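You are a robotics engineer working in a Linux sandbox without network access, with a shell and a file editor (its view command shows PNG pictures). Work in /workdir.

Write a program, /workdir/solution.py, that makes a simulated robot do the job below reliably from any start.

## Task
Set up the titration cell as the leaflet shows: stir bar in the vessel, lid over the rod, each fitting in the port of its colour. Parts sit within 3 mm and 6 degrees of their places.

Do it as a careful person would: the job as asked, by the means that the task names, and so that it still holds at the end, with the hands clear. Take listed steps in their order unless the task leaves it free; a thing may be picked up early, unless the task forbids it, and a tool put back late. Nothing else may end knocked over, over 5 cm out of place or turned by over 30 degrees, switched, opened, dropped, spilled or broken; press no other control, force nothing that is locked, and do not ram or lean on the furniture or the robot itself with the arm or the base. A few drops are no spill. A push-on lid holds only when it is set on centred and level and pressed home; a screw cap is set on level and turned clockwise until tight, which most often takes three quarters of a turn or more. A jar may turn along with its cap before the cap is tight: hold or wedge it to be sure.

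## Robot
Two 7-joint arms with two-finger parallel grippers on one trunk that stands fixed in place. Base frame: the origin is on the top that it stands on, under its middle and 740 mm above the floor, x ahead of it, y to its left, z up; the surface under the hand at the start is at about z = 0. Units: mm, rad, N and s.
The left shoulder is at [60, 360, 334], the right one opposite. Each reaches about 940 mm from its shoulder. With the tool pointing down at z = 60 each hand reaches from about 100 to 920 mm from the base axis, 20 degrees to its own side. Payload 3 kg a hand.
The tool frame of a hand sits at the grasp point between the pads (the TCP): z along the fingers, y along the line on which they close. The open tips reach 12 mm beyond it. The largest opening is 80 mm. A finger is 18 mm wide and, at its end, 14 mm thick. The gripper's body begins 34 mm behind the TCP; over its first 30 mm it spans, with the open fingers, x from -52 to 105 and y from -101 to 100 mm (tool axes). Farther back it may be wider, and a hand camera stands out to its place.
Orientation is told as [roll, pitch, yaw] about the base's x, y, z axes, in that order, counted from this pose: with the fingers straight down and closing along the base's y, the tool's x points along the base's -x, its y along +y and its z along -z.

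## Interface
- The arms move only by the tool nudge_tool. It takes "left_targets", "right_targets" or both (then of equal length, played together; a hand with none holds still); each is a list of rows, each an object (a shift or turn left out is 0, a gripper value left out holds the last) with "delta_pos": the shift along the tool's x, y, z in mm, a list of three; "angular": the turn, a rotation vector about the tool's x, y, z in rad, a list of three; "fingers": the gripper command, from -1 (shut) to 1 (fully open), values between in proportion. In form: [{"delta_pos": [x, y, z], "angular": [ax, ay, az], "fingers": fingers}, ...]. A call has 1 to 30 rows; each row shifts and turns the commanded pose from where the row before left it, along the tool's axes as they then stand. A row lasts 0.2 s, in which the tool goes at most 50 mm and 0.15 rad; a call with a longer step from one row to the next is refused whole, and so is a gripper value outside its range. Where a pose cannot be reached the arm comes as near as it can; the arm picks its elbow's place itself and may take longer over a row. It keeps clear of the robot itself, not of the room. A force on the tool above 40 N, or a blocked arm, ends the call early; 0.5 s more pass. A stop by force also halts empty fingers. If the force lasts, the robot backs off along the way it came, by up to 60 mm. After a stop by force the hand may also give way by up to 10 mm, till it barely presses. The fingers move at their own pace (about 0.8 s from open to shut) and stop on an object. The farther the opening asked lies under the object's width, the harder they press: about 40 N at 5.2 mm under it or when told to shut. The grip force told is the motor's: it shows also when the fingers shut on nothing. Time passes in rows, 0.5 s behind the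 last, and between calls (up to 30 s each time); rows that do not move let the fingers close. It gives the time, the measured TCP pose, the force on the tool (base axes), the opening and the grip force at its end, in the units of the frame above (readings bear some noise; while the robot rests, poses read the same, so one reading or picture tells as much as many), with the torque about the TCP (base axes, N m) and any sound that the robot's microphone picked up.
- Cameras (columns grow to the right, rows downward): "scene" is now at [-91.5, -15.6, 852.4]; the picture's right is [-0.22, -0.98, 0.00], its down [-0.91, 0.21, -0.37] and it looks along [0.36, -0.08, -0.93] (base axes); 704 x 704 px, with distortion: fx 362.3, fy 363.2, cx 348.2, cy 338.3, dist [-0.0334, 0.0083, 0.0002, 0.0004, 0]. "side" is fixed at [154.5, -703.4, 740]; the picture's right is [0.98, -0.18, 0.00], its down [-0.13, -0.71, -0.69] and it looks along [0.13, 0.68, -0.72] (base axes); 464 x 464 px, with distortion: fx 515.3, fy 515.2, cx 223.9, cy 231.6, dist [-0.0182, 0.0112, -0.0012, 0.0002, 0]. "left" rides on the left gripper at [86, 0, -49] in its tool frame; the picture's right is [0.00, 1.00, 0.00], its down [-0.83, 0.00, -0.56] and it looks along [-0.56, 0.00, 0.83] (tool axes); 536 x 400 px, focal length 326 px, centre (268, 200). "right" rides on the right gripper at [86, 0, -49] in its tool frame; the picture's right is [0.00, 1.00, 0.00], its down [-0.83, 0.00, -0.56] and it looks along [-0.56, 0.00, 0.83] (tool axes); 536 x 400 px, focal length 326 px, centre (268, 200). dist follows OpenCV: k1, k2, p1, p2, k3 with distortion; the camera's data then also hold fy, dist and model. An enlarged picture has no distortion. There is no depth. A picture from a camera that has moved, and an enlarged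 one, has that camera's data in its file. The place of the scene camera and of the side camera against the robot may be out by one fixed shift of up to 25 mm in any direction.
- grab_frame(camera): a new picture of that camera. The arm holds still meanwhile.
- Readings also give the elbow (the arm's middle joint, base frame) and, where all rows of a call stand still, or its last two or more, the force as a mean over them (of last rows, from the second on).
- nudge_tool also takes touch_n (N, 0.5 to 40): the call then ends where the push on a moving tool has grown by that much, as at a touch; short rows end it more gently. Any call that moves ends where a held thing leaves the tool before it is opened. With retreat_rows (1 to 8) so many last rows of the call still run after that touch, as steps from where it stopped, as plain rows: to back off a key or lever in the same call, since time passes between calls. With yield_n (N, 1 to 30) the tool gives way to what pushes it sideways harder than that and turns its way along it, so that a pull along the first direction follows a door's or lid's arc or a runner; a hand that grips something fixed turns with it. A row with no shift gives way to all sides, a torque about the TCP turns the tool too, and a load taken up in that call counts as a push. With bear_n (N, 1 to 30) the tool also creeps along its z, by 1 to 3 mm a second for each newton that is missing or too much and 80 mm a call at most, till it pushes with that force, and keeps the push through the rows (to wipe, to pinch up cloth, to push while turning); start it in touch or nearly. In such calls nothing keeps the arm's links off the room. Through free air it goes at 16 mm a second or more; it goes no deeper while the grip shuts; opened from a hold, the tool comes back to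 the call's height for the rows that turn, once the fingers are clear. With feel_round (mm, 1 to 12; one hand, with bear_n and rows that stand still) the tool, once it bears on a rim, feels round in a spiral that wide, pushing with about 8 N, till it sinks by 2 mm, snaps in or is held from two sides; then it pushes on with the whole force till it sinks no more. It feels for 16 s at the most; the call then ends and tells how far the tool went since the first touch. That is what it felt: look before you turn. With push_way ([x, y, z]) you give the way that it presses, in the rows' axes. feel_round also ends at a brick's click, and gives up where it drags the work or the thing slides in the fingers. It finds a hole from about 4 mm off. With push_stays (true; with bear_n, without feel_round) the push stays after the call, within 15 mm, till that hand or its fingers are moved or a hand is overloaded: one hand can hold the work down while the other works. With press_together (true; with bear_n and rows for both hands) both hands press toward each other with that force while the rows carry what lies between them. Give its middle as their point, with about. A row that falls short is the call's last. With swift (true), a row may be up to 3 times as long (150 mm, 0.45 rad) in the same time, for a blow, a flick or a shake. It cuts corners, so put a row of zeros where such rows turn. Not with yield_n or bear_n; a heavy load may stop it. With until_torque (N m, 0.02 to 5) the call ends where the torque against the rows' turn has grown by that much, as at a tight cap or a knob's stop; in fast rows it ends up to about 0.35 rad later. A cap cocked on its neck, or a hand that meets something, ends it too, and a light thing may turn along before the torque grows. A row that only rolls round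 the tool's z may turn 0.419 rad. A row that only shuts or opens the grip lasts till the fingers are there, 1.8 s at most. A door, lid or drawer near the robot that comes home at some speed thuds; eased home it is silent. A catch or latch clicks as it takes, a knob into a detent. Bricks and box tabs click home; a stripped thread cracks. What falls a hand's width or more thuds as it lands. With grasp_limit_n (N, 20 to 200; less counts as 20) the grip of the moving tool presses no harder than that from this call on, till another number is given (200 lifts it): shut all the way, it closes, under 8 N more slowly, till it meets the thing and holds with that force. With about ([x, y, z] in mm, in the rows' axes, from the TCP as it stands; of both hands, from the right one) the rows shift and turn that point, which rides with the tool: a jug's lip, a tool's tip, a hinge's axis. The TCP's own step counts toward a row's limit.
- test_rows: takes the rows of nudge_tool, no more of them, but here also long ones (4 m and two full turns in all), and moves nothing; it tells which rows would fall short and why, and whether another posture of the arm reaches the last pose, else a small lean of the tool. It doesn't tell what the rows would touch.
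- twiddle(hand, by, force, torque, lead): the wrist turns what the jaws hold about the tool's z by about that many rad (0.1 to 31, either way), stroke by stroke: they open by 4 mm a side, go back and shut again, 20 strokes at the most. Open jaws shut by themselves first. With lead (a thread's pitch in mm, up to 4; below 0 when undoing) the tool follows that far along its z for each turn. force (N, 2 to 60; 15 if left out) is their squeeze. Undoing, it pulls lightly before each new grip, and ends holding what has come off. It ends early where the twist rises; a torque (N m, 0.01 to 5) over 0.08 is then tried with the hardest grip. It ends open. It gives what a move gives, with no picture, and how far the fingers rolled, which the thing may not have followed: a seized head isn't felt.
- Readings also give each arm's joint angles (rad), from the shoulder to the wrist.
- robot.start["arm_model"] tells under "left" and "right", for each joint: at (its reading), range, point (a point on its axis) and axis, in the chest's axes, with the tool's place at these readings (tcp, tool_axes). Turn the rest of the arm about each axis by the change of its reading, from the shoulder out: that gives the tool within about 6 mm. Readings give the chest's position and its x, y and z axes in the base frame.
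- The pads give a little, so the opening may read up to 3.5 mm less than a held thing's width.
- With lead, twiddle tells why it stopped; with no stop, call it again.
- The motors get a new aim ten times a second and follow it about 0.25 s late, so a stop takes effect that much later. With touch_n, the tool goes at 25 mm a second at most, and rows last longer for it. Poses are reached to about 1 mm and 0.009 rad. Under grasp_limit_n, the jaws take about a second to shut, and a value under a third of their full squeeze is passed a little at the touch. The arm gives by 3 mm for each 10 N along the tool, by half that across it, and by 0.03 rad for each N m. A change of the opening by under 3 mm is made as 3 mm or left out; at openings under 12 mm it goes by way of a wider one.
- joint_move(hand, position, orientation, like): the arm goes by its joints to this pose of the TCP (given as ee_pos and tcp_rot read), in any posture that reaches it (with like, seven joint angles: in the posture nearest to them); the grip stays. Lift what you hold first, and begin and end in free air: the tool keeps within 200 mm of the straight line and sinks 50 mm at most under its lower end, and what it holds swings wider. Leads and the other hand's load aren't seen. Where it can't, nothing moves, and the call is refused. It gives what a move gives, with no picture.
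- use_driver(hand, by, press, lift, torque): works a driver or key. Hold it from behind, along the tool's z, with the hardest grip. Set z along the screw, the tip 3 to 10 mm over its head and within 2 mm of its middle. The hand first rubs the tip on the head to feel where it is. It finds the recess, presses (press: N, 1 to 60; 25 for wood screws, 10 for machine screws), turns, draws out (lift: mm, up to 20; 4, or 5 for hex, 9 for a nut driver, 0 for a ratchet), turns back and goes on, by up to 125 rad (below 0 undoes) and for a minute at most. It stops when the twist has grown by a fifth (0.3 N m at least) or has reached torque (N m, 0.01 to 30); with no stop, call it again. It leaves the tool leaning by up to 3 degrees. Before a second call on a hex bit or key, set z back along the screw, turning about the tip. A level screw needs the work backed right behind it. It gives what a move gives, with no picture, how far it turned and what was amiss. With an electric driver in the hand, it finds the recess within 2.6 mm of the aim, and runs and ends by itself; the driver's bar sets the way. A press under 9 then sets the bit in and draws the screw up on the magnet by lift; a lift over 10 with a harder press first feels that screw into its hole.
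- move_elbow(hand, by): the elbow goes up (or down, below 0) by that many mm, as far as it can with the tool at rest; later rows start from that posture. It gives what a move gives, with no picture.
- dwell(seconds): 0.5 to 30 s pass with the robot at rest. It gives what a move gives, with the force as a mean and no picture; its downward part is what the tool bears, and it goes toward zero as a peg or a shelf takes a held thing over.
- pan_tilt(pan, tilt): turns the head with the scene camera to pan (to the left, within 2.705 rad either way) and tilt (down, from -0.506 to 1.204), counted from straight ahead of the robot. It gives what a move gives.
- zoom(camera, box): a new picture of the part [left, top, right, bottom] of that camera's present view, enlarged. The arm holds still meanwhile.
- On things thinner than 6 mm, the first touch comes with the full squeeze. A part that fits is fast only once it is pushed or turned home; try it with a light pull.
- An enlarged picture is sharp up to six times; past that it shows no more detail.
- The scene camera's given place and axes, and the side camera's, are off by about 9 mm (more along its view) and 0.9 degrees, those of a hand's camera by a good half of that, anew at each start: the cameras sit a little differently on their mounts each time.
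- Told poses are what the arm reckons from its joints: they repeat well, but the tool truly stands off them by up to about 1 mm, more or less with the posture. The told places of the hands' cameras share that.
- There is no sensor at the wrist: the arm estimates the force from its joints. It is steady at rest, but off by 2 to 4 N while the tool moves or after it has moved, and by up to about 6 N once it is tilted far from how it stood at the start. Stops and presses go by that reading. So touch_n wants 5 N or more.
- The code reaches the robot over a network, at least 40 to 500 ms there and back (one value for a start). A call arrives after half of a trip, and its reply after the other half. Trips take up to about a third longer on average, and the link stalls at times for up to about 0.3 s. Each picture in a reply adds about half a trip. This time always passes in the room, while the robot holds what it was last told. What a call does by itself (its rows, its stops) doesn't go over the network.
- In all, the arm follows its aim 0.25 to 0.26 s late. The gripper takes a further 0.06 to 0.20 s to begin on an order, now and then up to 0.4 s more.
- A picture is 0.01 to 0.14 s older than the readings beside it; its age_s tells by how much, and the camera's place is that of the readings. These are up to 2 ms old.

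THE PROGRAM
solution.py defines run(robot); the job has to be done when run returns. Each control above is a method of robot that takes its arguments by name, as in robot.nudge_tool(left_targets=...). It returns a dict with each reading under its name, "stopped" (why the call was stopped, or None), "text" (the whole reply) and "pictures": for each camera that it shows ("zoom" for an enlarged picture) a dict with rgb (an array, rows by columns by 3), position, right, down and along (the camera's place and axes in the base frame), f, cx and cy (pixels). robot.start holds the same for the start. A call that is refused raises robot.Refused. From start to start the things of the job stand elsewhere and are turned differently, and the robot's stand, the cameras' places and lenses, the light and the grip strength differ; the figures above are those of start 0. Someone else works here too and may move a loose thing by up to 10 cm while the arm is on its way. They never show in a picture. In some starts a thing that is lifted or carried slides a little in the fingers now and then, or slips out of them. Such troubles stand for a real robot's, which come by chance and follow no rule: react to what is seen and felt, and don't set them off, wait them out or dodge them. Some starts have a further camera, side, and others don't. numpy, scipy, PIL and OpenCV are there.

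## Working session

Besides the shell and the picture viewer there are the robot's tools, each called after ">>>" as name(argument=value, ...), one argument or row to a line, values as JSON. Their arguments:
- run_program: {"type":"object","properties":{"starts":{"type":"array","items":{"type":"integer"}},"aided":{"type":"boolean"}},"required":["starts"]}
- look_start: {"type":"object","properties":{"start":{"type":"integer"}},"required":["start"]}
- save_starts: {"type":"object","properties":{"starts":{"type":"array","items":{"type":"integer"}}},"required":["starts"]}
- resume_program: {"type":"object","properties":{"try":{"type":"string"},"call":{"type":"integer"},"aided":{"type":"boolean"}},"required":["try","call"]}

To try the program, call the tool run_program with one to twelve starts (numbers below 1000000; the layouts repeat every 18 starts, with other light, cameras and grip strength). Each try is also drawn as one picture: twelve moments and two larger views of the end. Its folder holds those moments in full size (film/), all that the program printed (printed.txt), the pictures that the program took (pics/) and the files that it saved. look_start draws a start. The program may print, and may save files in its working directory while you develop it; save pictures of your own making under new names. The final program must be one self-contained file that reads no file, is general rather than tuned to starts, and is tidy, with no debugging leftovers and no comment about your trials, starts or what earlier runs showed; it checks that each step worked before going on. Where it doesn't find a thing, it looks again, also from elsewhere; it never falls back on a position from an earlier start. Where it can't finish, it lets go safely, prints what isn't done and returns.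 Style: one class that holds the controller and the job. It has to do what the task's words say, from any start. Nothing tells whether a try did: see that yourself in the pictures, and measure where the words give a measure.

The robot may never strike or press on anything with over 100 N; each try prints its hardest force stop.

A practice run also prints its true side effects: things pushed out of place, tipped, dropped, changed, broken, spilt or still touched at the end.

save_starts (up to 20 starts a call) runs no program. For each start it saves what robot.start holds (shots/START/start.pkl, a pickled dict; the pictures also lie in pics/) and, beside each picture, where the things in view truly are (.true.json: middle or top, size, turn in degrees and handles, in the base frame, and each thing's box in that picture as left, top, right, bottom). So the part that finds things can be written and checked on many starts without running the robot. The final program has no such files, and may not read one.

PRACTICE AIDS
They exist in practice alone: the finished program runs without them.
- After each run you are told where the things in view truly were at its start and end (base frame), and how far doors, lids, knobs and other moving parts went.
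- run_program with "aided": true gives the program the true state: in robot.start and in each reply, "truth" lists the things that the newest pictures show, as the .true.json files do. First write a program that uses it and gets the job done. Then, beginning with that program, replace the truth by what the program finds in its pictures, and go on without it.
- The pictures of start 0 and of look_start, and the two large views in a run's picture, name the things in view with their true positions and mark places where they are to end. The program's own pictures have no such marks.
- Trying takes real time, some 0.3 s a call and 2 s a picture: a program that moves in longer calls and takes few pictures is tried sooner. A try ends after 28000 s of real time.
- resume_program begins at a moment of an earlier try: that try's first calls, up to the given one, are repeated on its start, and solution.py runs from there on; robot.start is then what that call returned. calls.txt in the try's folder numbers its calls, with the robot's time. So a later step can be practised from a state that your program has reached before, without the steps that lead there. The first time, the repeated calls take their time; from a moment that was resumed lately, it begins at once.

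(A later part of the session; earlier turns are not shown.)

```bash
cd /workdir && cat src/a_head.py src/b_motion.py
```

```text
"""Sets up the titration cell in the order of its leaflet. Lengths are in mm, angles in rad."""
import itertools
from collections import namedtuple

import cv2
import numpy as np
from scipy.ndimage import gaussian_filter1d
from scipy.spatial.transform import Rotation

UP = np.array([0.0, 0.0, 1.0])
DOWN = np.diag([-1.0, 1.0, -1.0])
HANDS = ("left", "right")
MIRROR = {"left": -1, "right": 1}
LOW = np.array([-2.862, -1.728, -2.862, 0.105, -2.862, -0.576, -3.648])
HIGH = np.array([2.862, 1.728, 2.862, 3.037, 2.862, 3.124, 2.077])
PARKED = np.array([0.0, -0.3, 0.0, 1.2, 0.0, 2.45, 0.0])
LENS = np.array([86.0, 0.0, -49.0])
SIGHT = np.array([-0.562, 0.0, 0.827])
CRUISE = 200
TOUCH = 10
TILTS = (0.0, 0.25, -0.25, 0.5, -0.5, 0.75, -0.75)

# Balls (x, y, z, radius) that cover each link, in the frames that links() returns.
LINK_BALLS = [np.array(balls, float) for balls in (
    [(0, -72, 0, 63), (0, 72, 0, 63)],
    [(0, 0, 100, 65), (0, 0, 170, 65), (25, 0, 245, 65), (82, -55, 316, 60), (82, 55, 316, 60)],
    [(-60, 0, 70, 65), (-82, 0, 130, 62), (-82, 0, 195, 60)],
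    [(0, side * y, z, r) for side in (-1, 1) for y, z, r in ((50, -130, 40), (72, -65, 36), (72, 0, 46))],
    [(0, 0, 0, 55), (-88, 0, -28, 53), (-88, 0, 15, 53), (-88, 0, 55, 54)],
)]
PALM_BALLS = np.array(
    [(x, y, -44, 10) for x in (-16, 0, 16) for y in np.linspace(-91, 91, 13)]
    + [(0, y, z, 29) for y in np.linspace(-76, 76, 6) for z in (-66, -86)]
    + [(-41, 0, -56, 11), (-30, 0, -72, 24), (45, 0, -80, 18), (72, 0, -74, 18), (-10, -62, -128, 32)]
    + [(x, y, z, 12) for x in (80, 94) for y in (-24, 0, 24) for z in (-52, -70)])

Pose = namedtuple("Pose", "p R")
# An upright box with rounded corners whose x faces lean inward by `taper` for each mm of height.
Solid = namedtuple("Solid", "pose half radius top taper", defaults=[0.0])
# A vertical way between a working pose and the posture `above` it.
Approach = namedtuple("Approach", "cost hand pose q above")
# How to take a part, and the free spot to bring it to if it cannot go straight to its seat.
Plan = namedtuple("Plan", "cost way grasp spot", defaults=[None])
Load = namedtuple("Load", "name pose")
# In a part's own frame: where it belongs on the stand, how low the finger tips take it, its width there, how much
# wider they open, how far it reaches into its seat, balls that cover it, its top and a fitting's slot in the holder.
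Part = namedtuple("Part", "seat tips width slack depth balls top slot", defaults=[None])


def rz(a):
    c, s, o = np.cos(a), np.sin(a), np.zeros(np.shape(a))
    return np.stack([c, -s, o, s, c, o, o, o, o + 1], -1).reshape(np.shape(a) + (3, 3))


def ry(a):
    c, s, o = np.cos(a), np.sin(a), np.zeros(np.shape(a))
    return np.stack([c, o, s, o, o + 1, o, -s, o, c], -1).reshape(np.shape(a) + (3, 3))


def turn(vector):
    return Rotation.from_rotvec(vector).as_matrix()


def turn_of(R):
    return Rotation.from_matrix(R).as_rotvec()


def upright(x, y, z=0.0, yaw=0.0):
    return Pose(np.array([x, y, z], float), rz(yaw))


def yaw_of(pose):
    return np.arctan2(pose.R[1, 0], pose.R[0, 0])


def chain(a, b):
    return Pose(a.p + a.R @ b.p, a.R @ b.R)


def inverse(a):
    return Pose(-a.R.T @ a.p, a.R.T)


def raised(pose, height):
    return Pose(pose.p + height * UP, pose.R)


def apart(a, b):
    return np.hypot(*(a.p - b.p)[:2])


def fitting(slot, port, tips, width, depth, top, rest=121):
    seat = upright(25 * np.cos(np.radians(port)), 25 * np.sin(np.radians(port)), rest)
    return Part(seat, tips, width, 12, depth, [(0, 0, z, 8) for z in np.arange(8 - depth, top - 7, 12)], top, slot)


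PARTS = {
    "vessel": Part(upright(0, 0, 24), 58, 71, 9, 15,
                   [(*(rz(a) @ [22, 0, z]), 15) for a in np.arange(0, 6.2, 0.785) for z in (15, 45)], 85),
    "stir bar": Part(upright(0, 0, 33), -2.7, 9, 20, 16, [(-9, 0, 0, 6), (9, 0, 0, 6)], 5),
    "lid": Part(upright(0, 0, 102), 21, 12, 14, 32,
                [(*(rz(a) @ [31, 0, 10]), 10) for a in np.arange(0, 6.2, 0.52)] + [(0, 58, 12, 13)], 37),
    "sleeve": fitting(-100, 90, 1.5, 21, 12, 12),
    "stopper": fitting(-60, 306, 22, 14.5, 19, 38),
    "temperature probe": fitting(20, 18, 23, 14, 79, 50),
    "dosing tip": fitting(-20, 162, 22.5, 14, 79, 46),
    "drying tube": fitting(100, 234, 35, 15, 18, 56),
    "electrode": fitting(60, 90, 23, 15, 85, 48, rest=133),
}
FITTINGS = [name for name, part in PARTS.items() if part.slot is not None]
TRUNK = [Solid(upright(-200, 0), (237, 6), 8, 900, 0.25), Solid(upright(-15, 0), (0, 0), 60, 56)] + [
    solid for y in (-360, 360)
    for solid in (Solid(upright(27, y), (45, 11), 83, 149), Solid(upright(60, y), (0, 0), 62, 334))]
SHAPES = {
    "stand": [Solid(upright(0, 12.5), (60, 67.5), 0, 37), Solid(upright(0, 57), (0, 0), 5, 139)],
    "holder": [Solid(upright(0, 0, 0, np.pi / 2), (40, 125), 0, 98, 0.24)],
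    "vessel": [Solid(upright(0, 0), (0, 0), 36, 85)],
    "lid": [Solid(upright(0, 0), (0, 0), 41, 19), Solid(upright(0, 50), (0, 0), 21, 19)],
    **{name: [Solid(upright(0, 0), (0, 0), PARTS[name].width / 2 + 0.5, PARTS[name].top)] for name in FITTINGS},
}


class Setback(Exception):
    """A step did not work and may be tried again."""


class TitrationCell:
    """Finds the parts with the cameras, plans the arms' moves and assembles the cell."""

    def __init__(self, robot):
        self.robot = robot
        self.reading = robot.start
        self.random = np.random.default_rng(0)
        self.aim = {hand: self.measured(hand) for hand in HANDS}
        self.load = dict.fromkeys(HANDS)
        self.mount = {hand: np.zeros(6) for hand in HANDS}
        self.walls = np.array([660.0, 520.0])
        self.leaflets = [upright(600, y) for y in (-420, 0, 420)]
        self.at = {}
        self.lid_play = upright(0, 0)
        self.loose = set()
        self.done = []
        self.refused = []

    # ---------------------------------------------------------------- kinematics

    @staticmethod
    def links(hand, q):
        """Poses of shoulder, upper arm, elbow, forearm, wrist and tool for each row of joint angles."""
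        s = MIRROR[hand]
        q = np.atleast_2d(q) * [s, 1, s, 1, s, 1, s]
        R1 = rz(q[:, 0])
        R3 = R1 @ ry(q[:, 1]) @ rz(q[:, 2])
        R4 = R3 @ ry(q[:, 3])
        R5 = R4 @ rz(q[:, 4])
        R6 = R5 @ ry(q[:, 5])
        shoulder = np.tile([60.0, -360.0 * s, 334.0], (len(q), 1))
        elbow = shoulder + R3 @ [82.5, 0, 316]
        wrist = elbow + R4 @ [-82.5, 0, 384]
        return [Pose(shoulder, R1), Pose(shoulder, R3), Pose(elbow, R4), Pose(wrist, R5), Pose(wrist, R6),
                Pose(wrist + R6 @ [-88, 0, 207], R6 @ rz(q[:, 6]))]

    def tool_at(self, hand, q):
        tool = self.links(hand, q)[-1]
        return Pose(tool.p[0], tool.R[0])

    @staticmethod
    def postures(hand, pose):
        """Joint angles that reach the pose, sampled over the last joint."""
        s = MIRROR[hand]
        q7 = np.arange(LOW[6], HIGH[6], 0.03)
        R6 = pose.R @ rz(-s * q7)
        reach = pose.p - R6 @ [-88, 0, 207] - [60, -360 * s, 334]
        upper, fore = np.hypot(82.5, 316), np.hypot(82.5, 384)
        found = []
        with np.errstate(invalid="ignore", divide="ignore"):
            q4 = np.arccos(((reach ** 2).sum(1) - upper ** 2 - fore ** 2) / (2 * upper * fore))
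            q4 += np.arctan2(82.5, 316) + np.arctan2(82.5, 384)
            v4 = ry(-q4) @ [82.5, 0, 316] + [-82.5, 0, 384]
            v6 = np.einsum("nji,nj->ni", R6, reach)
            roll = np.arcsin(-v6[:, 1] / v4[:, 0])
            for q5 in (roll, np.sign(roll) * np.pi - roll):
                q6 = np.arctan2(v4[:, 0] * np.cos(q5), v4[:, 2]) - np.arctan2(v6[:, 0], v6[:, 2])
                q6 = (q6 + 1.5) % (2 * np.pi) - 1.5
                R3 = R6 @ ry(-q6) @ rz(-q5) @ ry(-q4)
                for g in (1, -1):
                    q1 = np.arctan2(g * R3[:, 1, 2], g * R3[:, 0, 2])
                    q2 = g * np.arccos(np.clip(R3[:, 2, 2], -1, 1))
                    q3 = np.arctan2(g * R3[:, 2, 1], -g * R3[:, 2, 0])
                    found.append(np.stack([s * q1, q2, s * q3, q4, s * q5, q6, q7], 1))
        q = np.concatenate(found)
        return q[((q > LOW + 0.05) & (q < HIGH - 0.05)).all(1)]

    def follow(self, hand, q, pose):
        """The posture with the least joint motion from q to a nearby pose, or None."""
        s = MIRROR[hand]
        for _ in range(5):
            l1, l3, l4, l5, l6, tool = (Pose(link.p[0], link.R[0]) for link in self.links(hand, q))
            error = np.r_[(pose.p - tool.p) / 300, turn_of(pose.R @ tool.R.T)]
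            if np.abs(error).max() < 1e-3:
                return q if ((q > LOW + 0.03) & (q < HIGH - 0.03)).all() else None
            axes = np.array([s * UP, l1.R[:, 1], s * l3.R[:, 2], l4.R[:, 1], s * l5.R[:, 2], l6.R[:, 1],
                             s * tool.R[:, 2]])
            levers = tool.p - np.array([l1.p, l1.p, l1.p, l4.p, l5.p, l5.p, tool.p])
            J = np.c_[np.cross(axes, levers) / 300, axes].T
            q = q + J.T @ np.linalg.solve(J @ J.T + 1e-4 * np.eye(6), error)
        return None

    # ---------------------------------------------------------------- clearances

    @staticmethod
    def placed(frame, balls):
        centres = frame.p[:, None] + balls[:, :3] @ frame.R.transpose(0, 2, 1)
        return np.concatenate([centres, np.broadcast_to(balls[:, 3:], centres.shape[:2] + (1,))], -1)

    @staticmethod
    def gap_to_solids(balls, solids):
        gap = np.full(len(balls), 1000.0)
        for solid in solids:
            local = (balls[..., :3] - solid.pose.p) @ solid.pose.R
            u = np.abs(local[..., 0]) - solid.half[0] + solid.taper * np.minimum(local[..., 2], solid.top)
            u, v = u / np.hypot(1, solid.taper), np.abs(local[..., 1]) - solid.half[1]
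            side = np.hypot(np.maximum(u, 0), np.maximum(v, 0)) + np.minimum(np.maximum(u, v), 0) - solid.radius
            top = local[..., 2] - solid.top
            away = np.hypot(np.maximum(side, 0), np.maximum(top, 0)) + np.minimum(np.maximum(side, top), 0)
            gap = np.minimum(gap, (away - balls[..., 3]).min(1))
        return gap

    @staticmethod
    def gap_to_balls(a, b):
        square = ((a[..., :3] ** 2).sum(-1)[..., None] + (b[..., :3] ** 2).sum(-1)[:, None]
                  - 2 * a[..., :3] @ b[..., :3].transpose(0, 2, 1))
        return (np.sqrt(np.maximum(square, 0)) - a[..., 3:] - b[:, None, :, 3]).min((1, 2))

    def gap_to_walls(self, balls):
        return ((self.walls - balls[..., :2]).min(-1) - balls[..., 3]).min(1)

    def tip_balls(self, opening, load=None):
        """The fingers at this opening and what they hold, in the tool frame."""
        fingers = np.array([(x, side * (opening / 2 + y), z, r) for side in (-1, 1) for x in (-3, 3)
                            for y, z, r in ((7, 5, 7), (8, -5, 8), (14, -15, 8), (19, -26, 9))])
        if load is None:
            return fingers
        balls = np.array(PARTS[load.name].balls, float)
        return np.r_[fingers, np.c_[load.pose.p + balls[:, :3] @ load.pose.R.T, balls[:, 3]]]

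    def arm_balls(self, hand, q):
        frames = self.links(hand, q)
        return [self.placed(frame, balls) for frame, balls in zip(frames, LINK_BALLS + [PALM_BALLS])], frames[-1]

    def slot(self, name):
        return chain(self.at["holder"], upright(PARTS[name].slot, 0, 98))

    def seat(self, name):
        on_lid = name == "lid" or name in FITTINGS
        return chain(chain(self.at["stand"], self.lid_play) if on_lid else self.at["stand"], PARTS[name].seat)

    def whereabouts(self, name):
        """Where a thing was last seen or put, or None."""
        if any(load and load.name == name for load in self.load.values()):
            return None
        if name in self.done:
            return self.seat(name)
        if name in FITTINGS and name not in self.loose:
            return self.slot(name) if "holder" in self.at else None
        return self.at.get(name)

    def solids(self, skip=()):
        solids = [Solid(pose, (97, 210), 8, 270, 0.364) for pose in self.leaflets]
        for name, shapes in SHAPES.items():
            pose = self.whereabouts(name)
            if pose is None or name in skip:
                continue
            if pose.R[2, 2] < 0.9:
                solids.append(Solid(upright(*pose.p[:2]), (0, 0), 60, 2 * pose.p[2] + 5))
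            else:
                solids += [solid._replace(pose=chain(pose, solid.pose)) for solid in shapes]
        return solids

    def hand_gaps(self, tool, tips, skip=()):
        """Clearance of the hand from the room and from the robot's fixed parts. The fingers may near `skip`."""
        palm, ends = self.placed(tool, PALM_BALLS), self.placed(tool, tips)
        both = np.concatenate([palm, ends], 1)
        room = np.min([self.gap_to_solids(palm, self.solids()), self.gap_to_solids(ends, self.solids(skip)),
                       self.gap_to_walls(both), (palm[..., 2] - palm[..., 3]).min(1)], 0)
        return room, self.gap_to_solids(both, TRUNK), both

    def gaps(self, hand, q, tips, skip=(), other_q=PARKED):
        """For each posture: clearance from the room, clearance from the robot, height of the hand's lowest point."""
        parts, tool = self.arm_balls(hand, q)
        room, own, whole_hand = self.hand_gaps(tool, tips, skip)
        arm, outer = np.concatenate(parts[1:5], 1), np.concatenate(parts[3:5] + [whole_hand], 1)
        other = HANDS[hand == "left"]
        other_parts, other_tool = self.arm_balls(other, other_q)
        other_hand = self.placed(other_tool, np.array([(20, y, -55, 115) for y in (-40, 40)]))
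        other_arm = np.concatenate(other_parts[:5] + [other_hand], 1)
        room = np.min([room, self.gap_to_solids(arm, self.solids()) - 10, self.gap_to_walls(arm) - 10,
                       (arm[..., 2] - arm[..., 3]).min(1) - 40], 0)
        own = np.min([own, self.gap_to_solids(np.concatenate(parts[3:5], 1), TRUNK),
                      self.gap_to_solids(arm, TRUNK[:1]),
                      self.gap_to_balls(outer, np.concatenate([parts[0], parts[1][:, :2]], 1)),
                      self.gap_to_balls(np.concatenate([arm, whole_hand], 1), other_arm) - 8,
                      self.gap_to_balls(parts[3], other_arm) - 24], 0)
        return room, own, (whole_hand[..., 2] - whole_hand[..., 3]).min(1)

    # ---------------------------------------------------------------- planning

    @staticmethod
    def crowding(room, own):
        """Cost of small clearances, infinite where they are too small."""
        cost = 2 * np.clip(1 - room / 30, 0, None) ** 2 + np.clip(7 - room, 0, None) + 4 * np.clip((26 - own) / 20, 0, None) ** 2
        return np.where((room < 2) | (own < -8), np.inf, cost)

    def approach(self, hand, pose, tips, skip=(), lift=0):
        """The best way to bring the tool down to the pose from at least `lift` above it, or None."""
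        if any(h == hand and np.linalg.norm(pose.p - no.p) < 15 and np.linalg.norm(pose.R - no.R) < 0.15
               for h, no in self.refused):
            return None
        if np.isinf(self.crowding(*self.hand_gaps(Pose(pose.p[None], pose.R[None]), tips, skip)[:2])):
            return None
        q = self.postures(hand, pose)
        margin = np.minimum(q - LOW, HIGH - q)
        cost = (q ** 2) @ [0.05, 0, 0.4, 0, 0.25, 0, 0] + (np.clip(0.35 - margin, 0, None) ** 2).sum(1) * 12
        cost += 3 * np.clip(1.1 - q[:, 3], 0, None)
        order = np.argsort(cost)
        order = order[::len(order) // 40 + 1]
        if not len(order):
            return None
        room, own, lowest = self.gaps(hand, q[order], tips, skip)
        cost = cost[order] + self.crowding(room, own)
        heights = np.arange(20, max(lift, CRUISE - lowest[0]) + 20, 20)
        for i in np.argsort(cost)[:3]:
            if np.isinf(cost[i]):
                break
            way = [q[order[i]]]
            for height in heights:
                step = self.follow(hand, way[-1], raised(pose, height))
                if step is None or np.abs(step - way[-1]).max() > 0.35:
                    break
                way.append(step)
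            crowded = self.crowding(*self.gaps(hand, np.array(way), tips, skip)[:2])
            free = np.argmax(np.r_[crowded > crowded[0] + 2, True]) - 1
            if 20 * free >= lift:
                return Approach(cost[i] + crowded[free] + 0.3 * (len(heights) - free), hand, pose, way[0], way[free])
        return None

    def route(self, hand, goal, clearance):
        """Postures between which the arm can move in straight joint motions to the goal, or None."""
        tips = self.tip_balls(self.reading[hand + "_opening"], self.load[hand])
        start, other_q = self.joints(hand), self.joints(HANDS[hand == "left"])
        ends = np.array([start, goal])
        usual = np.array([clearance, clearance, CRUISE - 12, 0.65])[:, None]

        def margins(q):
            return np.array([*self.gaps(hand, q, tips, other_q=other_q), -self.links(hand, q)[-1].R[:, 2, 2]])

        lacking = np.maximum(usual - margins(ends) + np.array([3, 3, 8, 0.05])[:, None], 0)

        def free_part(a, b):
            """The free beginning of the straight motion from a to b, and whether that is all of it."""
            q = np.linspace(a, b, int(np.linalg.norm(b - a) / 0.05) + 2)
            near = np.clip(1.3 - 1.5 * np.abs(q[:, None] - ends).max(-1), 0, 1)
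            good = (margins(q) > usual - (near * lacking[:, None]).max(-1)).all(0)
            return q[:np.argmin(np.r_[good, False])], good.all()

        def grow(tree, target):
            branch = min(tree, key=lambda nodes: np.linalg.norm(nodes[-1] - target))
            q, whole = free_part(branch[-1], target)
            if whole or len(q) > 4:
                tree.append(branch + [target if whole else q[-3]])
            return whole

        def shortened(path):
            kept = path[:1]
            while len(path) > 1:
                path = path[next(i for i in range(len(path) - 1, 0, -1)
                                 if i == 1 or free_part(path[0], path[i])[1]):]
                kept.append(path[0])
            return kept

        if free_part(start, goal)[1]:
            return [start, goal]
        found, trees = [], [[[start]], [[goal]]]
        for i in range(600):
            target = start + self.random.uniform(-0.1, 1.1) * (goal - start)
            target[1:6] += self.random.uniform(0, 0.5) * (PARKED - target)[1:6]
            target += self.random.normal(size=7) * self.random.uniform(0, 0.3 + i / 500)
            grow(trees[i % 2], np.clip(target, LOW + 0.1, HIGH - 0.1))
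            if grow(trees[1 - i % 2], trees[i % 2][-1][-1]):
                found.append(shortened(trees[0][-1] + trees[1][-1][-2::-1]))
                trees = [[[start]], [[goal]]]
            if found and (len(found) == 5 or i > 150):
                return min(found, key=lambda path: (np.linalg.norm(np.diff(path, axis=0), axis=1) + 0.4).sum())
        return None

    # ---------------------------------------------------------------- moving

    def joints(self, hand):
        return np.array(self.reading[hand + "_joint angles"], float)

    def measured(self, hand):
        return Pose(np.array(self.reading[hand + "_ee_pos"], float),
                    Rotation.from_euler("xyz", self.reading[hand + "_tcp_rot"]).as_matrix() @ DOWN)

    def travel(self, hand, goal):
        """Moves the arm through free air to a posture."""
        if np.abs(goal - self.joints(hand)).max() < 0.02:
            return
        nodes = self.route(hand, goal, 24) or self.route(hand, goal, 10)
        if not nodes:
            raise Setback(f"the {hand} arm finds no free way")
        while len(nodes) > 1:
            path = self.links(hand, np.linspace(nodes[0], nodes[1], 11))[-1].p
            bow = np.linalg.norm(path - np.linspace(path[0], path[-1], 11), axis=1).max()
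            if bow > 120 or path[:, 2].min() < path[[0, -1], 2].min() - 30:
                nodes.insert(1, (nodes[0] + nodes[1]) / 2)
                continue
            leg = np.linspace(nodes.pop(0), nodes[0], 7)
            pose = self.tool_at(hand, nodes[0])
            try:
                self.reading = self.robot.joint_move(
                    hand=hand, position=pose.p.tolist(), like=nodes[0].tolist(),
                    orientation=Rotation.from_matrix(pose.R @ DOWN).as_euler("xyz").tolist())
                arrived = not self.reading["stopped"]
                self.aim[hand] = pose if arrived else self.measured(hand)
            except self.robot.Refused:
                arrived = all(self.slide(hand, self.tool_at(hand, q)) for q in leg[1:])
            if not arrived:
                raise Setback(f"the {hand} arm was stopped on its way")

    def rows(self, hand, pose, step):
        start = self.aim[hand]
        shift, spin = pose.p - start.p, turn_of(start.R.T @ pose.R)
        n = int(np.clip(np.ceil(max(np.linalg.norm(shift) / step, np.linalg.norm(spin) / 0.1)), 1, 30))
        return [{"delta_pos": (shift / n @ start.R @ turn(spin * i / n)).tolist(), "angular": (spin / n).tolist()}
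                for i in range(n)]

    def slide(self, hand, pose, step=25, **guard):
        """Moves the tool in a straight line. Tells whether it got there without being stopped."""
        start = self.aim[hand]
        self.reading = self.robot.nudge_tool(**{hand + "_targets": self.rows(hand, pose, step)}, **guard)
        now, stopped = self.measured(hand), self.reading["stopped"]
        arrived = not stopped and "out of reach" not in self.reading["text"] and np.linalg.norm(now.p - pose.p) < 5
        if stopped and "row's line" in stopped:
            way = pose.p - start.p
            part = np.clip((now.p - start.p) @ way / (way @ way + 1e-9), 0, 1)
            self.aim[hand] = Pose(start.p + part * way, start.R @ turn(part * turn_of(start.R.T @ pose.R)))
        else:
            self.aim[hand] = pose if arrived else now
        return arrived

    def set_fingers(self, hand, opening):
        self.reading = self.robot.nudge_tool(**{hand + "_targets": [{"fingers": min(opening / 40 - 1, 1.0)}]})
        if self.reading["stopped"]:
            self.aim[hand] = self.measured(hand)
        return self.reading[hand + "_opening"]

    def reach(self, hand, q):
        self.travel(HANDS[hand == "left"], PARKED)
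        self.travel(hand, q)
```

```bash
cd /workdir && cat src/c_plan.py src/e_job.py
```

```text
    # ---------------------------------------------------------------- choosing grasps

    @staticmethod
    def turned(pose, count=24):
        return [Pose(pose.p, pose.R @ rz(2 * np.pi * i / count)) for i in range(count)]

    def grasps(self, name, tilt):
        """Tool poses in the part's frame, leaning by `tilt` about the line on which the fingers close."""
        tips = upright(0, 0, PARTS[name].tips + 9 * abs(np.sin(tilt)) + 4 * np.cos(tilt))
        R = ry(tilt) @ DOWN
        return [chain(pose, Pose(-8 * R[:, 2], R)) for pose in self.turned(tips, 4 if name == "stir bar" else 24)]

    @staticmethod
    def by_its_ends(name, grasp):
        return name == "stir bar" and abs(grasp.R[0, 1]) > 0.7

    def opening(self, name, grasp, slack=0):
        """The width of the part between the fingers, plus some slack."""
        return min(80, (29 if self.by_its_ends(name, grasp) else PARTS[name].width) + slack)

    def goals(self, name, grasp):
        """The poses in which the part may be let go. The fingers cannot follow the stir bar down into the vessel."""
        if name == "stir bar":
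            return self.turned(raised(self.seat(name), 81 if self.by_its_ends(name, grasp) else 68), 2)
        return self.turned(self.seat(name), 1 if name == "lid" else 24)

    def ways_down(self, hand, name, grasp, goals, known):
        """Approaches that set the part, held by this grasp, at one of the goals; the best first."""
        tips = self.tip_balls(self.opening(name, grasp, 8))
        skip = {name, "lid", "holder"} | ({"vessel"} if name == "stir bar" else set())
        ways = []
        for goal in goals:
            pose = chain(goal, grasp)
            key = (hand, *np.round(np.r_[pose.p, 50 * pose.R[:, 0]] + 0.123))
            if key not in known:
                known[key] = self.approach(hand, pose, tips, skip, PARTS[name].depth + 25)
            ways.append(known[key])
        return sorted(filter(None, ways), key=lambda way: way.cost)

    def way_to_take(self, hand, name, pose, grasp):
        tips = self.tip_balls(self.opening(name, grasp, PARTS[name].slack))
        skip = {name, "holder"} if name in FITTINGS else {name}
        way = self.approach(hand, chain(pose, grasp), tips, skip, max(60, PARTS[name].depth + 25))
        return way and way._replace(cost=way.cost + 4 * self.by_its_ends(name, grasp))

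    def direct_plan(self, name, pose, tilts):
        """The cheapest plan that both takes the part from the pose and seats it, or None."""
        plans, known = [], {}
        for tilt in tilts:
            if plans and min(plan.cost for plan in plans) < 7 + 12 * abs(tilt):
                break
            for hand, grasp in itertools.product(HANDS, self.grasps(name, tilt)):
                take = self.way_to_take(hand, name, pose, grasp)
                down = take and self.ways_down(hand, name, grasp, self.goals(name, grasp), known)
                if down:
                    effort = 0.15 * np.abs(take.above - self.joints(hand)).sum()
                    plans.append(Plan(take.cost + down[0].cost + effort + 12 * abs(tilt), take, grasp))
        return min(plans, key=lambda plan: plan.cost, default=None)

    def free_spots(self, height):
        """Empty places on the table, the handiest first."""
        spots = np.array([(x, y, 5.0, 0) for x in range(160, 500, 40) for y in range(-160, 660, 40)])[:, None]
        others = [Solid(other, (0, 0), 20, 50) for other in self.at.values()]
        room = np.minimum.reduce([self.gap_to_solids(spots, self.solids() + others), self.gap_to_walls(spots) - 30,
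                                  self.gap_to_solids(spots, TRUNK) - 110])
        merit = np.minimum(room, 90) - 0.1 * np.linalg.norm(spots[:, 0, :3] - self.at["stand"].p, axis=1)
        chosen = []
        for i in np.argsort(-merit):
            spot = upright(*spots[i, 0, :2], height)
            if room[i] > 45 and all(apart(spot, other) > 70 for other in chosen) and self.is_bare(spot):
                chosen.append(spot)
        return chosen[:8]

    def relay_plan(self, name, pose):
        """A plan that only brings the part to a free spot from which it can go on to its seat, or None."""
        takes = []
        for tilt in TILTS:
            if takes and min(take.cost for take in takes) < 3 + 4 * abs(tilt):
                break
            skews = (0, 0.3, -0.3) if name == "stir bar" and not tilt else (0,)
            for hand, grasp, skew in itertools.product(HANDS, self.grasps(name, tilt), skews):
                if not (skew and self.by_its_ends(name, grasp)):
                    way = self.way_to_take(hand, name, chain(pose, upright(0, 0, 0, skew)), grasp)
                    takes += [Plan(way.cost + 4 * abs(tilt) + 4 * abs(skew), way, grasp)] if way else []
        for take in sorted(takes, key=lambda take: take.cost)[:3]:
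            for spot in self.free_spots(pose.p[2]):
                for down in self.ways_down(take.way.hand, name, take.grasp, self.turned(spot), {})[:12:3]:
                    rest = chain(down.pose, inverse(take.grasp))
                    onward = self.direct_plan(name, rest, TILTS[:1])
                    if onward and onward.cost < 14:
                        return take._replace(cost=take.cost + 8 + onward.cost, spot=rest)
        return None

    def plan(self, name):
        pose = self.whereabouts(name)
        plans = [self.direct_plan(name, pose, TILTS[:1] if name == "stir bar" else TILTS[:5])]
        if name not in FITTINGS and (plans[0] is None or plans[0].cost > 13):
            plans.append(self.relay_plan(name, pose))
        if not any(plans):
            raise Setback(f"no arm can take the {name}")
        return min(filter(None, plans), key=lambda plan: plan.cost)

    def viewpoints(self, hands, point, distance, tilts=(0.0,)):
        """Approaches from which a hand's camera looks at the point, the best first."""
        ways = []
        for hand, tilt, yaw in itertools.product(hands, tilts, np.arange(12) * np.pi / 6):
            R = rz(yaw) @ ry(tilt) @ DOWN
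            lens = point - distance * R @ SIGHT
            ray = np.c_[np.linspace(point + 0.15 * (lens - point), lens, 12), np.full(12, 25)][None]
            if self.gap_to_solids(ray, TRUNK + self.solids(SHAPES))[0] < 0:
                continue
            way = self.approach(hand, Pose(lens - R @ LENS, R), self.tip_balls(80))
            if way and way.cost < 5 and self.gap_to_balls(
                    ray, np.concatenate(self.arm_balls(hand, way.q)[0][:3], 1))[0] > 0:
                ways.append(way)
        return sorted(ways, key=lambda way: way.cost + 0.3 * np.abs(way.q - self.joints(way.hand)).sum())

    # ---------------------------------------------------------------- finding things

    def sweep(self, near):
        """Yields views of the table from above, beginning near a point; then once more from other places."""
        for start, distance, tilts in ((170, 480, (0.5, 0.25)), (60, 340, (0.25, 0.0))):
            points = [np.array([x, y, 0.0]) for x in np.arange(start, self.walls[0] - 200, 250)
                      for y in np.arange(start - 350, self.walls[1] - 40, 300)]
            for point in sorted(points, key=lambda point: np.linalg.norm(point - near)):
                view = self.look_at(point, distance, tilts)
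                if view:
                    yield view

    def look_at(self, point, distance, tilts=(0.0, 0.25)):
        ways = self.viewpoints([hand for hand in HANDS if not self.load[hand]], point, distance, tilts)
        if not ways:
            return None
        self.reach(ways[0].hand, ways[0].q)
        return self.look(ways[0].hand)

    def survey(self):
        for hand in HANDS:
            self.travel(hand, PARKED)
        room = [self.look(hand) for hand in HANDS]
        self.map_room(room)
        views = list(itertools.islice(self.sweep(np.array([200.0, 0, 0])), 8))
        for name in THINGS:
            for view in views:
                self.sight(name, view)
        for hand in HANDS:
            self.calibrate(hand)

    def calibrate(self, hand):
        centre = raised(self.at["stand"], 25).p
        near, far = (self.viewpoints([hand], centre, distance, tilts) for distance, tilts in ((220, (0.0,)), (300, (0.3,))))
        ways = []
        for pool in (near, far, near, far, near):
            if pool:
                ways.append(max(pool, key=lambda way: min(
                    [np.linalg.norm(way.pose.R - other.pose.R) for other in ways], default=0) - 0.15 * way.cost))
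        views = []
        for way in sorted(ways, key=lambda way: way.q[6]):
            self.reach(hand, way.q)
            views.append(self.look(hand))
        self.fit_mount(hand, views)

    def search(self, name):
        last = self.whereabouts(name)
        near = last.p if last else self.at["stand"].p
        view = self.look_at(near, 330)
        if not any(view and self.sight(name, view) for view in itertools.chain([view], self.sweep(near))):
            raise Setback(f"the {name} is nowhere to be seen")

    # ---------------------------------------------------------------- handling

    def close_in(self, way, hover, target):
        """Comes down to `hover` above a working pose, which `target` finds anew in a view before and after.
        Returns that pose, or None if it is no longer about where it was planned."""
        try:
            self.reach(way.hand, way.above)
        except Setback:
            self.refused.append((way.hand, way.pose))
            raise
        pose = way.pose
        for last in (False, True):
            view = self.look(way.hand)
            if last or self.shows(view, way.pose.p):
                pose = target(view)
            if pose is None or apart(pose, way.pose) > 7 or np.linalg.norm(pose.R - way.pose.R) > 0.25:
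                self.withdraw(way)
                return None
            if not self.slide(way.hand, raised(pose, hover), 5 if last else 25):
                self.refused.append((way.hand, way.pose))
                self.withdraw(way)
                raise Setback(f"the {way.hand} hand met something")
        return pose

    def withdraw(self, way):
        """Lifts the tool straight up to the height from which the approach began."""
        height = self.tool_at(way.hand, way.above).p[2] - self.aim[way.hand].p[2]
        if height > 3:
            self.slide(way.hand, raised(self.aim[way.hand], height), 15)

    def take(self, name):
        """Grips the part and lifts it. Returns the hand, and the free spot to bring it to if there is need."""
        _, way, grasp, spot = self.plan(name)
        hand, wide = way.hand, self.opening(name, grasp, PARTS[name].slack)
        offset = chain(inverse(self.whereabouts(name)), way.pose)
        self.set_fingers(hand, wide)
        found = []

        def target(view):
            found.append(self.sight(name, view))
            return chain(self.whereabouts(name), offset) if found[-1] else None

        pose = self.close_in(way, 60, target)
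        if pose is None:
            if not found[-1]:
                self.search(name)
            raise Setback(f"the {name} is not where it was")
        if not self.slide(hand, pose, 5, touch_n=TOUCH):
            self.refused.append((hand, way.pose))
            self.withdraw(way)
            raise Setback(f"the fingers met something beside the {name}")
        if abs(self.set_fingers(hand, 0) - self.opening(name, grasp)) > 3.5:
            self.set_fingers(hand, wide)
            self.withdraw(way)
            raise Setback(f"the grip on the {name} failed")
        self.load[hand] = Load(name, inverse(grasp))
        self.withdraw(way)
        self.check_load(hand, self.look(hand))
        return hand, spot

    def put(self, hand, spot=None):
        """Sets the held part into its seat, or down at a free spot, and lets go."""
        name, part = self.load[hand].name, PARTS[self.load[hand].name]
        grasp = inverse(self.load[hand].pose)
        ways = self.ways_down(hand, name, grasp, [spot] if spot else self.goals(name, grasp), {})
        if not ways:
            raise Setback(f"the {hand} arm cannot set the {name} down")
        way = ways[0]
        twist = chain(inverse(spot or self.seat(name)), chain(way.pose, inverse(grasp)))

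        def target(view):
            self.check_load(hand, view)
            if spot or self.sight("stand", view):
                return chain(chain(spot or self.seat(name), twist), inverse(self.load[hand].pose))
            return None

        pose = self.close_in(way, part.depth + 12, target)
        if pose is None:
            raise Setback(f"the place for the {name} is not where it was")
        dropped = name == "stir bar"
        for _ in range(3):
            self.slide(hand, raised(pose, 0 if dropped else -6), 4, touch_n=TOUCH)
            if self.measured(hand).p[2] - pose.p[2] < 2.5:
                break
        else:
            self.refused.append((hand, way.pose))
            self.withdraw(way)
            raise Setback(f"the {name} does not go down into its place")
        self.set_fingers(hand, self.opening(name, grasp, 6 if dropped else 9))
        self.load[hand] = None
        if spot:
            self.at[name] = spot
        else:
            self.done.append(name)
        self.slide(hand, raised(self.aim[hand], 60), 10)
        self.confirm(name, self.look(hand))
        self.withdraw(way)

    def install(self, name):
        hand = next((hand for hand in HANDS if self.load[hand]), None)
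        self.put(*((hand,) if hand else self.take(name)))

    def run(self):
        self.survey()
        for name in PARTS:
            for _ in range(8):
                try:
                    self.install(name)
                except Setback as setback:
                    print(f"{name}: {setback}")
                if name in self.done:
                    break
            else:
                break
        for hand in HANDS:
            self.travel(hand, PARKED)
        print("not done:", [name for name in PARTS if name not in self.done])
```

```bash
cd /workdir && for f in dev/aided.py dev/log.py dev/L.py dev/tw.py dev/tr.py dev/build.py dev/geo.py dev/g2.py; do echo "#### $f"; cat $f; done
```

```text
#### dev/aided.py

THINGS = ("stand", "holder", "vessel", "stir bar", "lid")
class DEV(TitrationCell):
    def is_bare(s, pose): return True
    def look(s, hand):
        r = s.robot.grab_frame(camera=hand); return dict(r['pictures'][hand], truth={tname(t): t for t in r['truth']}, all=r['truth'])
    def shows(s, view, p):
        v = np.array([view['right'], view['down'], view['along']]) @ (p - view['position']); u = v[:2] / v[2] * 326
        return abs(u[0]) < 230 and -170 < u[1] < 90
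    def map_room(s, views):
        t = [t for t in s.robot.start['truth'] + views[0]['all'] + views[1]['all'] if t['name'] == 'leaflet']
        k = min(range(18), key=lambda k: min(np.hypot(x['centre'][0] - LEAF[k][0], x['centre'][1] - LEAF[k][1]) for x in t))
        s.walls, s.leaflets = room_of(k); print('layout', k)
    def fit_mount(s, hand, views): print('calib', hand, len(views))
    def sight(s, name, view):
        if name in FITTINGS and name not in s.loose:
            if name not in view['truth']: return False
            name = 'holder'
        t = view['truth'].get(name)
        if t is None: return False
        new, old = tpose(t), s.at.get(name)
        if old is not None and apart(new, old) > 3: print('MOVED', name, old.p, new.p, 't', s.robot.t)
        if t['tilt'] > 5 and name != 'stir bar': print('TILTED', t)
        if old is not None and name in PARTS: new = min(s.turned(new, {'lid': 1, 'stir bar': 2}.get(name, 360)), key=lambda p: np.linalg.norm(p.R - old.R))
        if name == 'stand' and 'lid' in s.done and 'lid' in view['truth']:
            s.lid_play = chain(inverse(new), raised(tpose(view['truth']['lid']), -102))
        s.at[name] = new
        return True
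    def check_load(s, hand, view):
        name = s.load[hand].name; t = view['truth'].get(name)
        if s.reading[hand + '_opening'] < PARTS[name].width - 4:
            print('DROPPED', name, t, 't', s.robot.t); s.load[hand] = None; s.dropped(hand, name)
        if t:
            exp = chain(s.measured(hand), s.load[hand].pose); d = tpose(t).p - exp.p
            if np.abs(d).max() > 2.2 or (t['tilt'] + 22) % 45 - 22 > 2:
                print('SLID', name, d, 'tilt', t['tilt'], 'open', s.reading[hand + '_opening'], 't', s.robot.t)
                s.load[hand] = Load(name, chain(inverse(s.measured(hand)), Pose(exp.p + d, exp.R)))
    def dropped(s, hand, name):
        s.set_fingers(hand, 80); p = s.aim[hand].p * [1, 1, 0]
        for q in (p, s.at.get(name, s.at['holder']).p):
            v = s.look_at(q, 400); print('   after', v and v['truth'].get(name))
        if name in FITTINGS: raise RuntimeError('fitting dropped')
        s.search(name); raise Setback('dropped')
    def confirm(s, name, view):
        t = view['truth'].get(name)
        if name in s.done:
            s.sight('stand', view)
            if t is None: print('unseen', name); return
            d = tpose(t).p - s.seat(name).p
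            if np.abs(d).max() > 1.8 or t['tilt'] > 2 or name == 'stir bar': print('seated', name, d, t['tilt'], t['yaw'] - np.degrees(yaw_of(s.at['stand'])))
        else: print('relayed', name); s.sight(name, view)
#### dev/log.py

import pickle, time, traceback, copy
np.set_printoptions(precision=2, suppress=True, linewidth=200)
class Tap:
    """dev: logs every call"""
    def __init__(s, robot):
        s.r = robot; s.start = robot.start; s.Refused = robot.Refused; s.log = []; s.cell = None; s.truth = robot.start.get('truth'); s.t = 0
    def __getattr__(s, n):
        f = getattr(s.r, n)
        def g(**k):
            import sys
            fr = sys._getframe(1); st = []
            while fr and len(st) < 8: st.append(fr.f_code.co_name); fr = fr.f_back
            e = dict(call=n, args=k, stack=st, cpu=time.process_time()); s.log.append(e)
            try: r = f(**k)
            except s.Refused as x: e['refused'] = str(x); print('REFUSED', n, str(x)[:200]); raise
            e['reply'] = {a: b for a, b in r.items() if a != 'pictures'}
            s.t = r.get('t', s.t); e['t'] = s.t
            if r.get('truth') is not None: s.truth = r['truth']
            if r.get('pictures'):
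                p = dict(next(iter(r['pictures'].values()))); p['png'] = cv2.imencode('.png', p.pop('rgb'))[1]; e['pic'] = p
                c = s.cell
                e['state'] = plain({a: b for a, b in vars(c).items() if a in ('aim','load','mount','walls','leaflets','at','lid_play','loose','done','current','origin')})
                e['state']['reading'] = {a: b for a, b in c.reading.items() if a not in ('pictures', 'arm_model')}
            return r
        return g
def plain(x):
    if isinstance(x, tuple) and hasattr(x, '_fields'): return ('NT', type(x).__name__, [plain(v) for v in x])
    if isinstance(x, dict): return {k: plain(v) for k, v in x.items()}
    if isinstance(x, list): return [plain(v) for v in x]
    return copy.deepcopy(x)
def run(robot):
    tap = Tap(robot); cell = tap.cell = DEV(tap)
    try: cell.run()
    except Exception: traceback.print_exc(); print(traceback.format_exc()[-1500:])
    pickle.dump(tap.log, open('log.pkl', 'wb'))
    print('t', tap.t, 'calls', len(tap.log), 'pics', sum('pic' in e for e in tap.log), 'cpu %.0f' % time.process_time())
#### dev/L.py
import sys,time,pickle,glob,os; sys.path.insert(0,'/workdir/dev')
_f=['src/a_head.py','src/b_motion.py','src/c_plan.py']+(['src/d_see.py'] if os.path.exists('/workdir/src/d_see.py') else [])+['src/e_job.py','dev/tw.py']
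exec(compile(''.join(open('/workdir/'+f).read() for f in _f),'sol','exec'))
from mont import mont
np.set_printoptions(precision=2,suppress=True,linewidth=200)
def unplain(x):
    if isinstance(x,tuple) and len(x)==3 and isinstance(x[0],str) and x[0]=='NT': return globals()[x[1]](*[unplain(v) for v in x[2]])
    if isinstance(x,dict): return {k:unplain(v) for k,v in x.items()}
    if isinstance(x,list): return [unplain(v) for v in x]
    return x
def log(r): return pickle.load(open('/workdir/runs/%s/log.pkl'%r,'rb'))
def rgb(e): return cv2.imdecode(e['pic']['png'],1)
class Rb: pass
def cell(e):
    st=unplain(e['state']); r=Rb(); r.start=st['reading']; c=TitrationCell(r); vars(c).update(st); return c
def sheet(L,idx,out='a',cols=3,w=536,h=400):
    ims=[]
    for i in idx:
        im=rgb(L[i])[...,::-1].copy(); cv2.putText(im,'%d %s'%(i,'<'.join(L[i]['stack'][1:4])),(5,18),0,.5,(0,255,255),1); ims.append(im)
    mont(ims,cols,'/workdir/v/%s.png'%out,w,h)
def pics(L): return [i for i,e in enumerate(L) if 'pic' in e]
#### dev/tw.py
# truth helpers
TN={'cell stand':'stand','titration vessel':'vessel','long stir bar':'stir bar','cell lid':'lid','electrode sleeve':'sleeve','port stopper':'stopper','glass electrode':'electrode','fitting holder':'holder'}
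def tname(t): return TN.get(t['name'],t['name'])
def tpose(t):
    n=tname(t); yaw=np.radians(t['yaw']); c=np.array(t['centre'],float); f=t['foot_top_z'][0]
    if n=='stand': c=c+rz(yaw)@[0,-12.5,0]
    if n=='lid': c=c+rz(yaw)@[0,-15,0]
    if n=='leaflet': yaw+=np.pi/2
    if n=='stir bar': f=f+5
    if n in FITTINGS: f=f+PARTS[n].depth
    return upright(c[0],c[1],f,yaw)
KEEP={0:(418,-525),1:(418,-225),2:(418,-525),3:(418,-425),4:(418,-125),5:(418,-525),6:(418,-425),7:(368,-475),8:(418,-425),9:(418,-125),10:(418,-425),11:(418,-425),12:(418,-325),13:(418,-475),14:(418,-325),15:(418,-225),16:(368,-475),17:(418,-425)}
LEAF={0:(580,-74,-87),1:(613,223,-88),2:(599,-128,-91),3:(618,78,-92),4:(619,394,-91),5:(622,-50,-90),6:(582,-35,-95),7:(565,-38,-92),8:(593,116,-84),9:(622,350,-90),10:(620,94,-90),11:(606,3,-86),12:(615,149,-90),13:(603,83,-89),14:(622,150,-90),15:(622,250,-90),16:(518,-104,-96),17:(596,51,-88)}
def room_of(s):
    k=KEEP[s%18]; l=LEAF[s%18]
    return np.array([k[0]+312.,k[1]+1075.]),[upright(l[0],l[1],0,np.radians(l[2]+90)),upright(k[0]+204,k[1]-165)]
#### dev/tr.py
from L import *
L=log(sys.argv[1]); a,b=int(sys.argv[2]),int(sys.argv[3]); name=sys.argv[4] if len(sys.argv)>4 else 'zzz'
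for i,e in list(enumerate(L))[a:b]:
    r=e.get('reply',{}); t=[t for t in r.get('truth',None) or [] if name in t['name']]
    h=e['args'].get('hand') or e['args'].get('camera') or ('left' if 'left_targets' in e['args'] else 'right')
    f=lambda k,d=0:' '.join('%.*f'%(d,v) for v in np.atleast_1d(r[h+k])) if h+k in r else ''
    print(i,e['call'][:4],h[0],'<'.join(e['stack'][1:3]),e.get('t'),'|',f('_ee_pos',1),'|',f('_tcp_rot',2),'|',f('_opening',1),'F',f('_ft_force'),[('%d %d %d'%tuple(x['centre']),x['yaw'],x['tilt']) for x in t] or '',(r.get('stopped') or '')[:70], e.get('refused',''),r.get('sound',''))
#### dev/build.py
import sys
mode=sys.argv[1]
R=lambda *f:''.join(open('/workdir/'+x).read() for x in f)
core=('src/a_head.py','src/b_motion.py','src/c_plan.py')
if mode=='aided': s=R(*core,'src/e_job.py','dev/tw.py','dev/aided.py','dev/log.py')
if mode=='dev': s=R(*core,'src/d_see.py','src/e_job.py','dev/tw.py','dev/watch.py','dev/log.py')
if mode=='final': s=R(*core,'src/d_see.py','src/e_job.py')+'\n\ndef run(robot):\n    TitrationCell(robot).run()\n'
open('/workdir/solution.py','w').write(s); compile(s,'s','exec'); print(len(s.splitlines()),'lines')
#### dev/geo.py
import numpy as np, pickle, cv2
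from scipy.spatial.transform import Rotation as Rot
from scipy.optimize import least_squares
from scipy.ndimage import map_coordinates, gaussian_filter1d
from base import rz
CH=dict(lum=[1/3]*3,white=[1,0,0],red=[1,-.5,-.5],green=[-.5,1,-.5],yellow=[.5,.5,-1],blue=[-1,0,1],purple=[.5,-1,.5])
def cam(pic,g,h):
    A=np.array([pic['right'],pic['down'],pic['along']]); A=Rot.from_matrix(A).as_matrix()
    c=pic['position']+A.T@[g[h+'tx'],g[h+'ty'],g[h+'tz']]
    return c,Rot.from_rotvec(np.array([g[h+'rx'],g[h+'ry'],g[h+'rz']])/1000).as_matrix()@A
def proj(pic,g,h,P):
    c,A=cam(pic,g,h); v=(P-c)@A.T
    return v[...,:2]/v[...,2:]*pic['f']*g.get('fs',1)+[pic['cx']+g.get('du',0),pic['cy']+g.get('du',0)]
def arc(c,r,z,a0,a1,n=40):
    a=np.linspace(a0,a1,n); return np.stack([c[0]+r*np.cos(a),c[1]+r*np.sin(a),z+0*a],1)
def line(a,b,n=20): return np.linspace(a,b,n)
def fit(views,model,g,free,reaches=(14,8,4,3,3),show=None,verbose=True):
    for reach in reaches:
        obs=[]
        for v in views:
            pic,h=v['pic'],v['cam'][0]; c0=cam(pic,g,h)[0]; o=[]
            for name,P,ch,sg in model(g,c0,v):
                uv=proj(pic,g,h,P); t=np.gradient(uv,axis=0); t/=np.linalg.norm(t,axis=1)[:,None]; n=np.stack([t[:,1],-t[:,0]],1)
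                s=np.arange(-reach-2,reach+2.01,.5); F=pic['rgb']@np.array(CH[ch],float)
                pr=np.mean([map_coordinates(F,(uv[:,None]+k*t[:,None]+s[None,:,None]*n[:,None])[...,::-1].transpose(2,0,1),order=1,cval=np.nan) for k in(-1,0,1)],0)
                d=gaussian_filter1d(pr,1.5,axis=1,order=1)*sg; d=np.nan_to_num(d,nan=-1)
                i=np.argmax(d[:,4:-4],1)+4; r=np.arange(len(i)); a,b,c=d[r,i-1],d[r,i],d[r,i+1]
                off=s[i]+.25*(a-c)/np.minimum(a-2*b+c,-1e-6); ok=(b>1.5)&(b>=a)&(b>=c)
                o.append((uv+off[:,None]*n,n,ok,name))
            obs.append((c0,o))
        def res(x,split=False):
            gg={**g,**dict(zip(free,x))}; out=[]
            for v,(c0,o) in zip(views,obs):
                for (name,P,_,_),(e,n,ok,_) in zip(model(gg,c0,v),o):
                    out.append((name,(((proj(v['pic'],gg,v['cam'][0],P)-e)*n).sum(1))[ok]))
            return out if split else np.concatenate([r for _,r in out]+[(x-x0)*1e-2])
        x0=np.array([g[k] for k in free],float)
        sol=least_squares(res,x0,loss='cauchy',f_scale=max(reach/4,.5),x_scale='jac'); g.update(zip(free,sol.x))
    if verbose:
        print({k:round(float(g[k]),3) for k in free}); D={}
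        for n,r in res(sol.x,True): D.setdefault(n,[]).extend(r)
        print({n:(len(r),round(float(np.median(r)),2),round(float(np.median(np.abs(r))),2)) for n,r in D.items() if len(r)})
    if show:
        ims=[]
        for v,(c0,o) in zip(views,obs):
            im=cv2.resize(v['pic']['rgb'][...,::-1],None,fx=2,fy=2,interpolation=cv2.INTER_CUBIC)
            for name,P,_,_ in model(g,c0,v):
                for u in proj(v['pic'],g,v['cam'][0],P): cv2.circle(im,tuple(int(k) for k in np.round(u*2+.5)),1,(0,0,255),-1)
            ims.append(im)
        from mont import mont
        mont(ims[:4],2,show,1072,800)
    return g
def zero(h): return {h+k:0. for k in('tx','ty','tz','rx','ry','rz')}
#### dev/g2.py
from geo import *
L=pickle.load(open('../runs/006_start7/log.pkl','rb'))
g=pickle.load(open('g1.pkl','rb'))
g['x']+=4.15*np.sin(np.radians(44)); g['y']-=4.15*np.cos(np.radians(44))
g.update(pr=25.,r1=10.05,r2=13.1,kr=5,kz=37,lr=41,hy=57,hr=6.5)
ang=dict(purple=90,blue=162,green=234,red=306,yellow=18)
g.update(sx=308-7.5*np.sin(np.radians(6)),sy=72-7.5*np.cos(np.radians(6)),syaw=-6.,pz=20.,ro=42.,ri=37.,rh=30.,rc=28.,w=60.,f=60.,b=75.,pzz=19.,ry=57,rr=5.)
def near(c,p,r,z,half=1.4,far=False,n=30):
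    a=np.arctan2(c[1]-p[1],c[0]-p[0])+np.pi*far; return arc(p,r,z,a+half,a-half,n)
def model(g,c,v):
    out=[]
    if v['tag']=='lid':
        R=rz(np.radians(g['yaw'])); o=np.array([g['x'],g['y'],0])
        for k,a in ang.items():
            p=o+R@rz(np.radians(a))@[g['pr'],0,0]
            out.append((k,arc(p,g['r2' if k=='purple' else 'r1'],g['z'],6.2,0),k,-1))
        out.append(('outline',arc(o,g['lr'],g['z'],np.radians(g['yaw'])+6.6,np.radians(g['yaw'])+2.8,80),'white',-1))
        out.append(('knob',near(c,o,g['kr'],g['kz'],1.2),'lum',-1))
    else:
        R=rz(np.radians(g['syaw'])); o=np.array([g['sx'],g['sy'],0])
        out.append(('ofar',near(c,o,g['ro'],g['rh'],1.1,True),'white',1))
        out.append(('onear',near(c,o,g['ro'],g['pz'],1.0),'white',1))
        out.append(('ifar',near(c,o,g['ri'],g['pz'],1.3,True),'white',-1))
        out.append(('inear',near(c,o,g['ri2'],g['rc'],1.0),'white',-1))
        C=[o+R@p for p in([-g['w'],-g['f'],0],[-g['w'],g['b'],0],[g['w'],g['b'],0],[g['w'],-g['f'],0])]
        for i in range(4):
            a,b=C[i],C[(i+1)%4]; t=(b-a)/np.linalg.norm(b-a); n=np.array([-t[1],t[0],0])
            facing=((c-a)@n)>0 if 'face' not in v else v['face'][i]
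            out.append(('edgeN' if v.setdefault('f%d'%i,facing) else 'edgeF',line(a+8*t,b-8*t,30)+[0,0,g['bz'] if v['f%d'%i] else g['pzz']],'white',-1))
    return out
g.update(ri2=37,bz=1.)
HE=list(zero('r'))
V=L[6:12]+L[:6]
fit(V[:6],model,g,['sx','sy','syaw'],reaches=(10,8),show='../v/a.png')
fit(V,model,g,['sx','sy','syaw','x','y','yaw','pz','ro','ri','rh','rc','w','f','b','pzz','kr','kz','lr','r1','r2','bz']+HE,reaches=(8,5,4,3,3),show='../v/a.png')
fit(V,model,g,['sx','sy','syaw','x','y','yaw','pz','ro','ri','ri2','rh','rc','w','f','b','pzz','kr','kz','lr','r1','r2','bz','fs','pr','du']+HE,reaches=(4,3,3))
```

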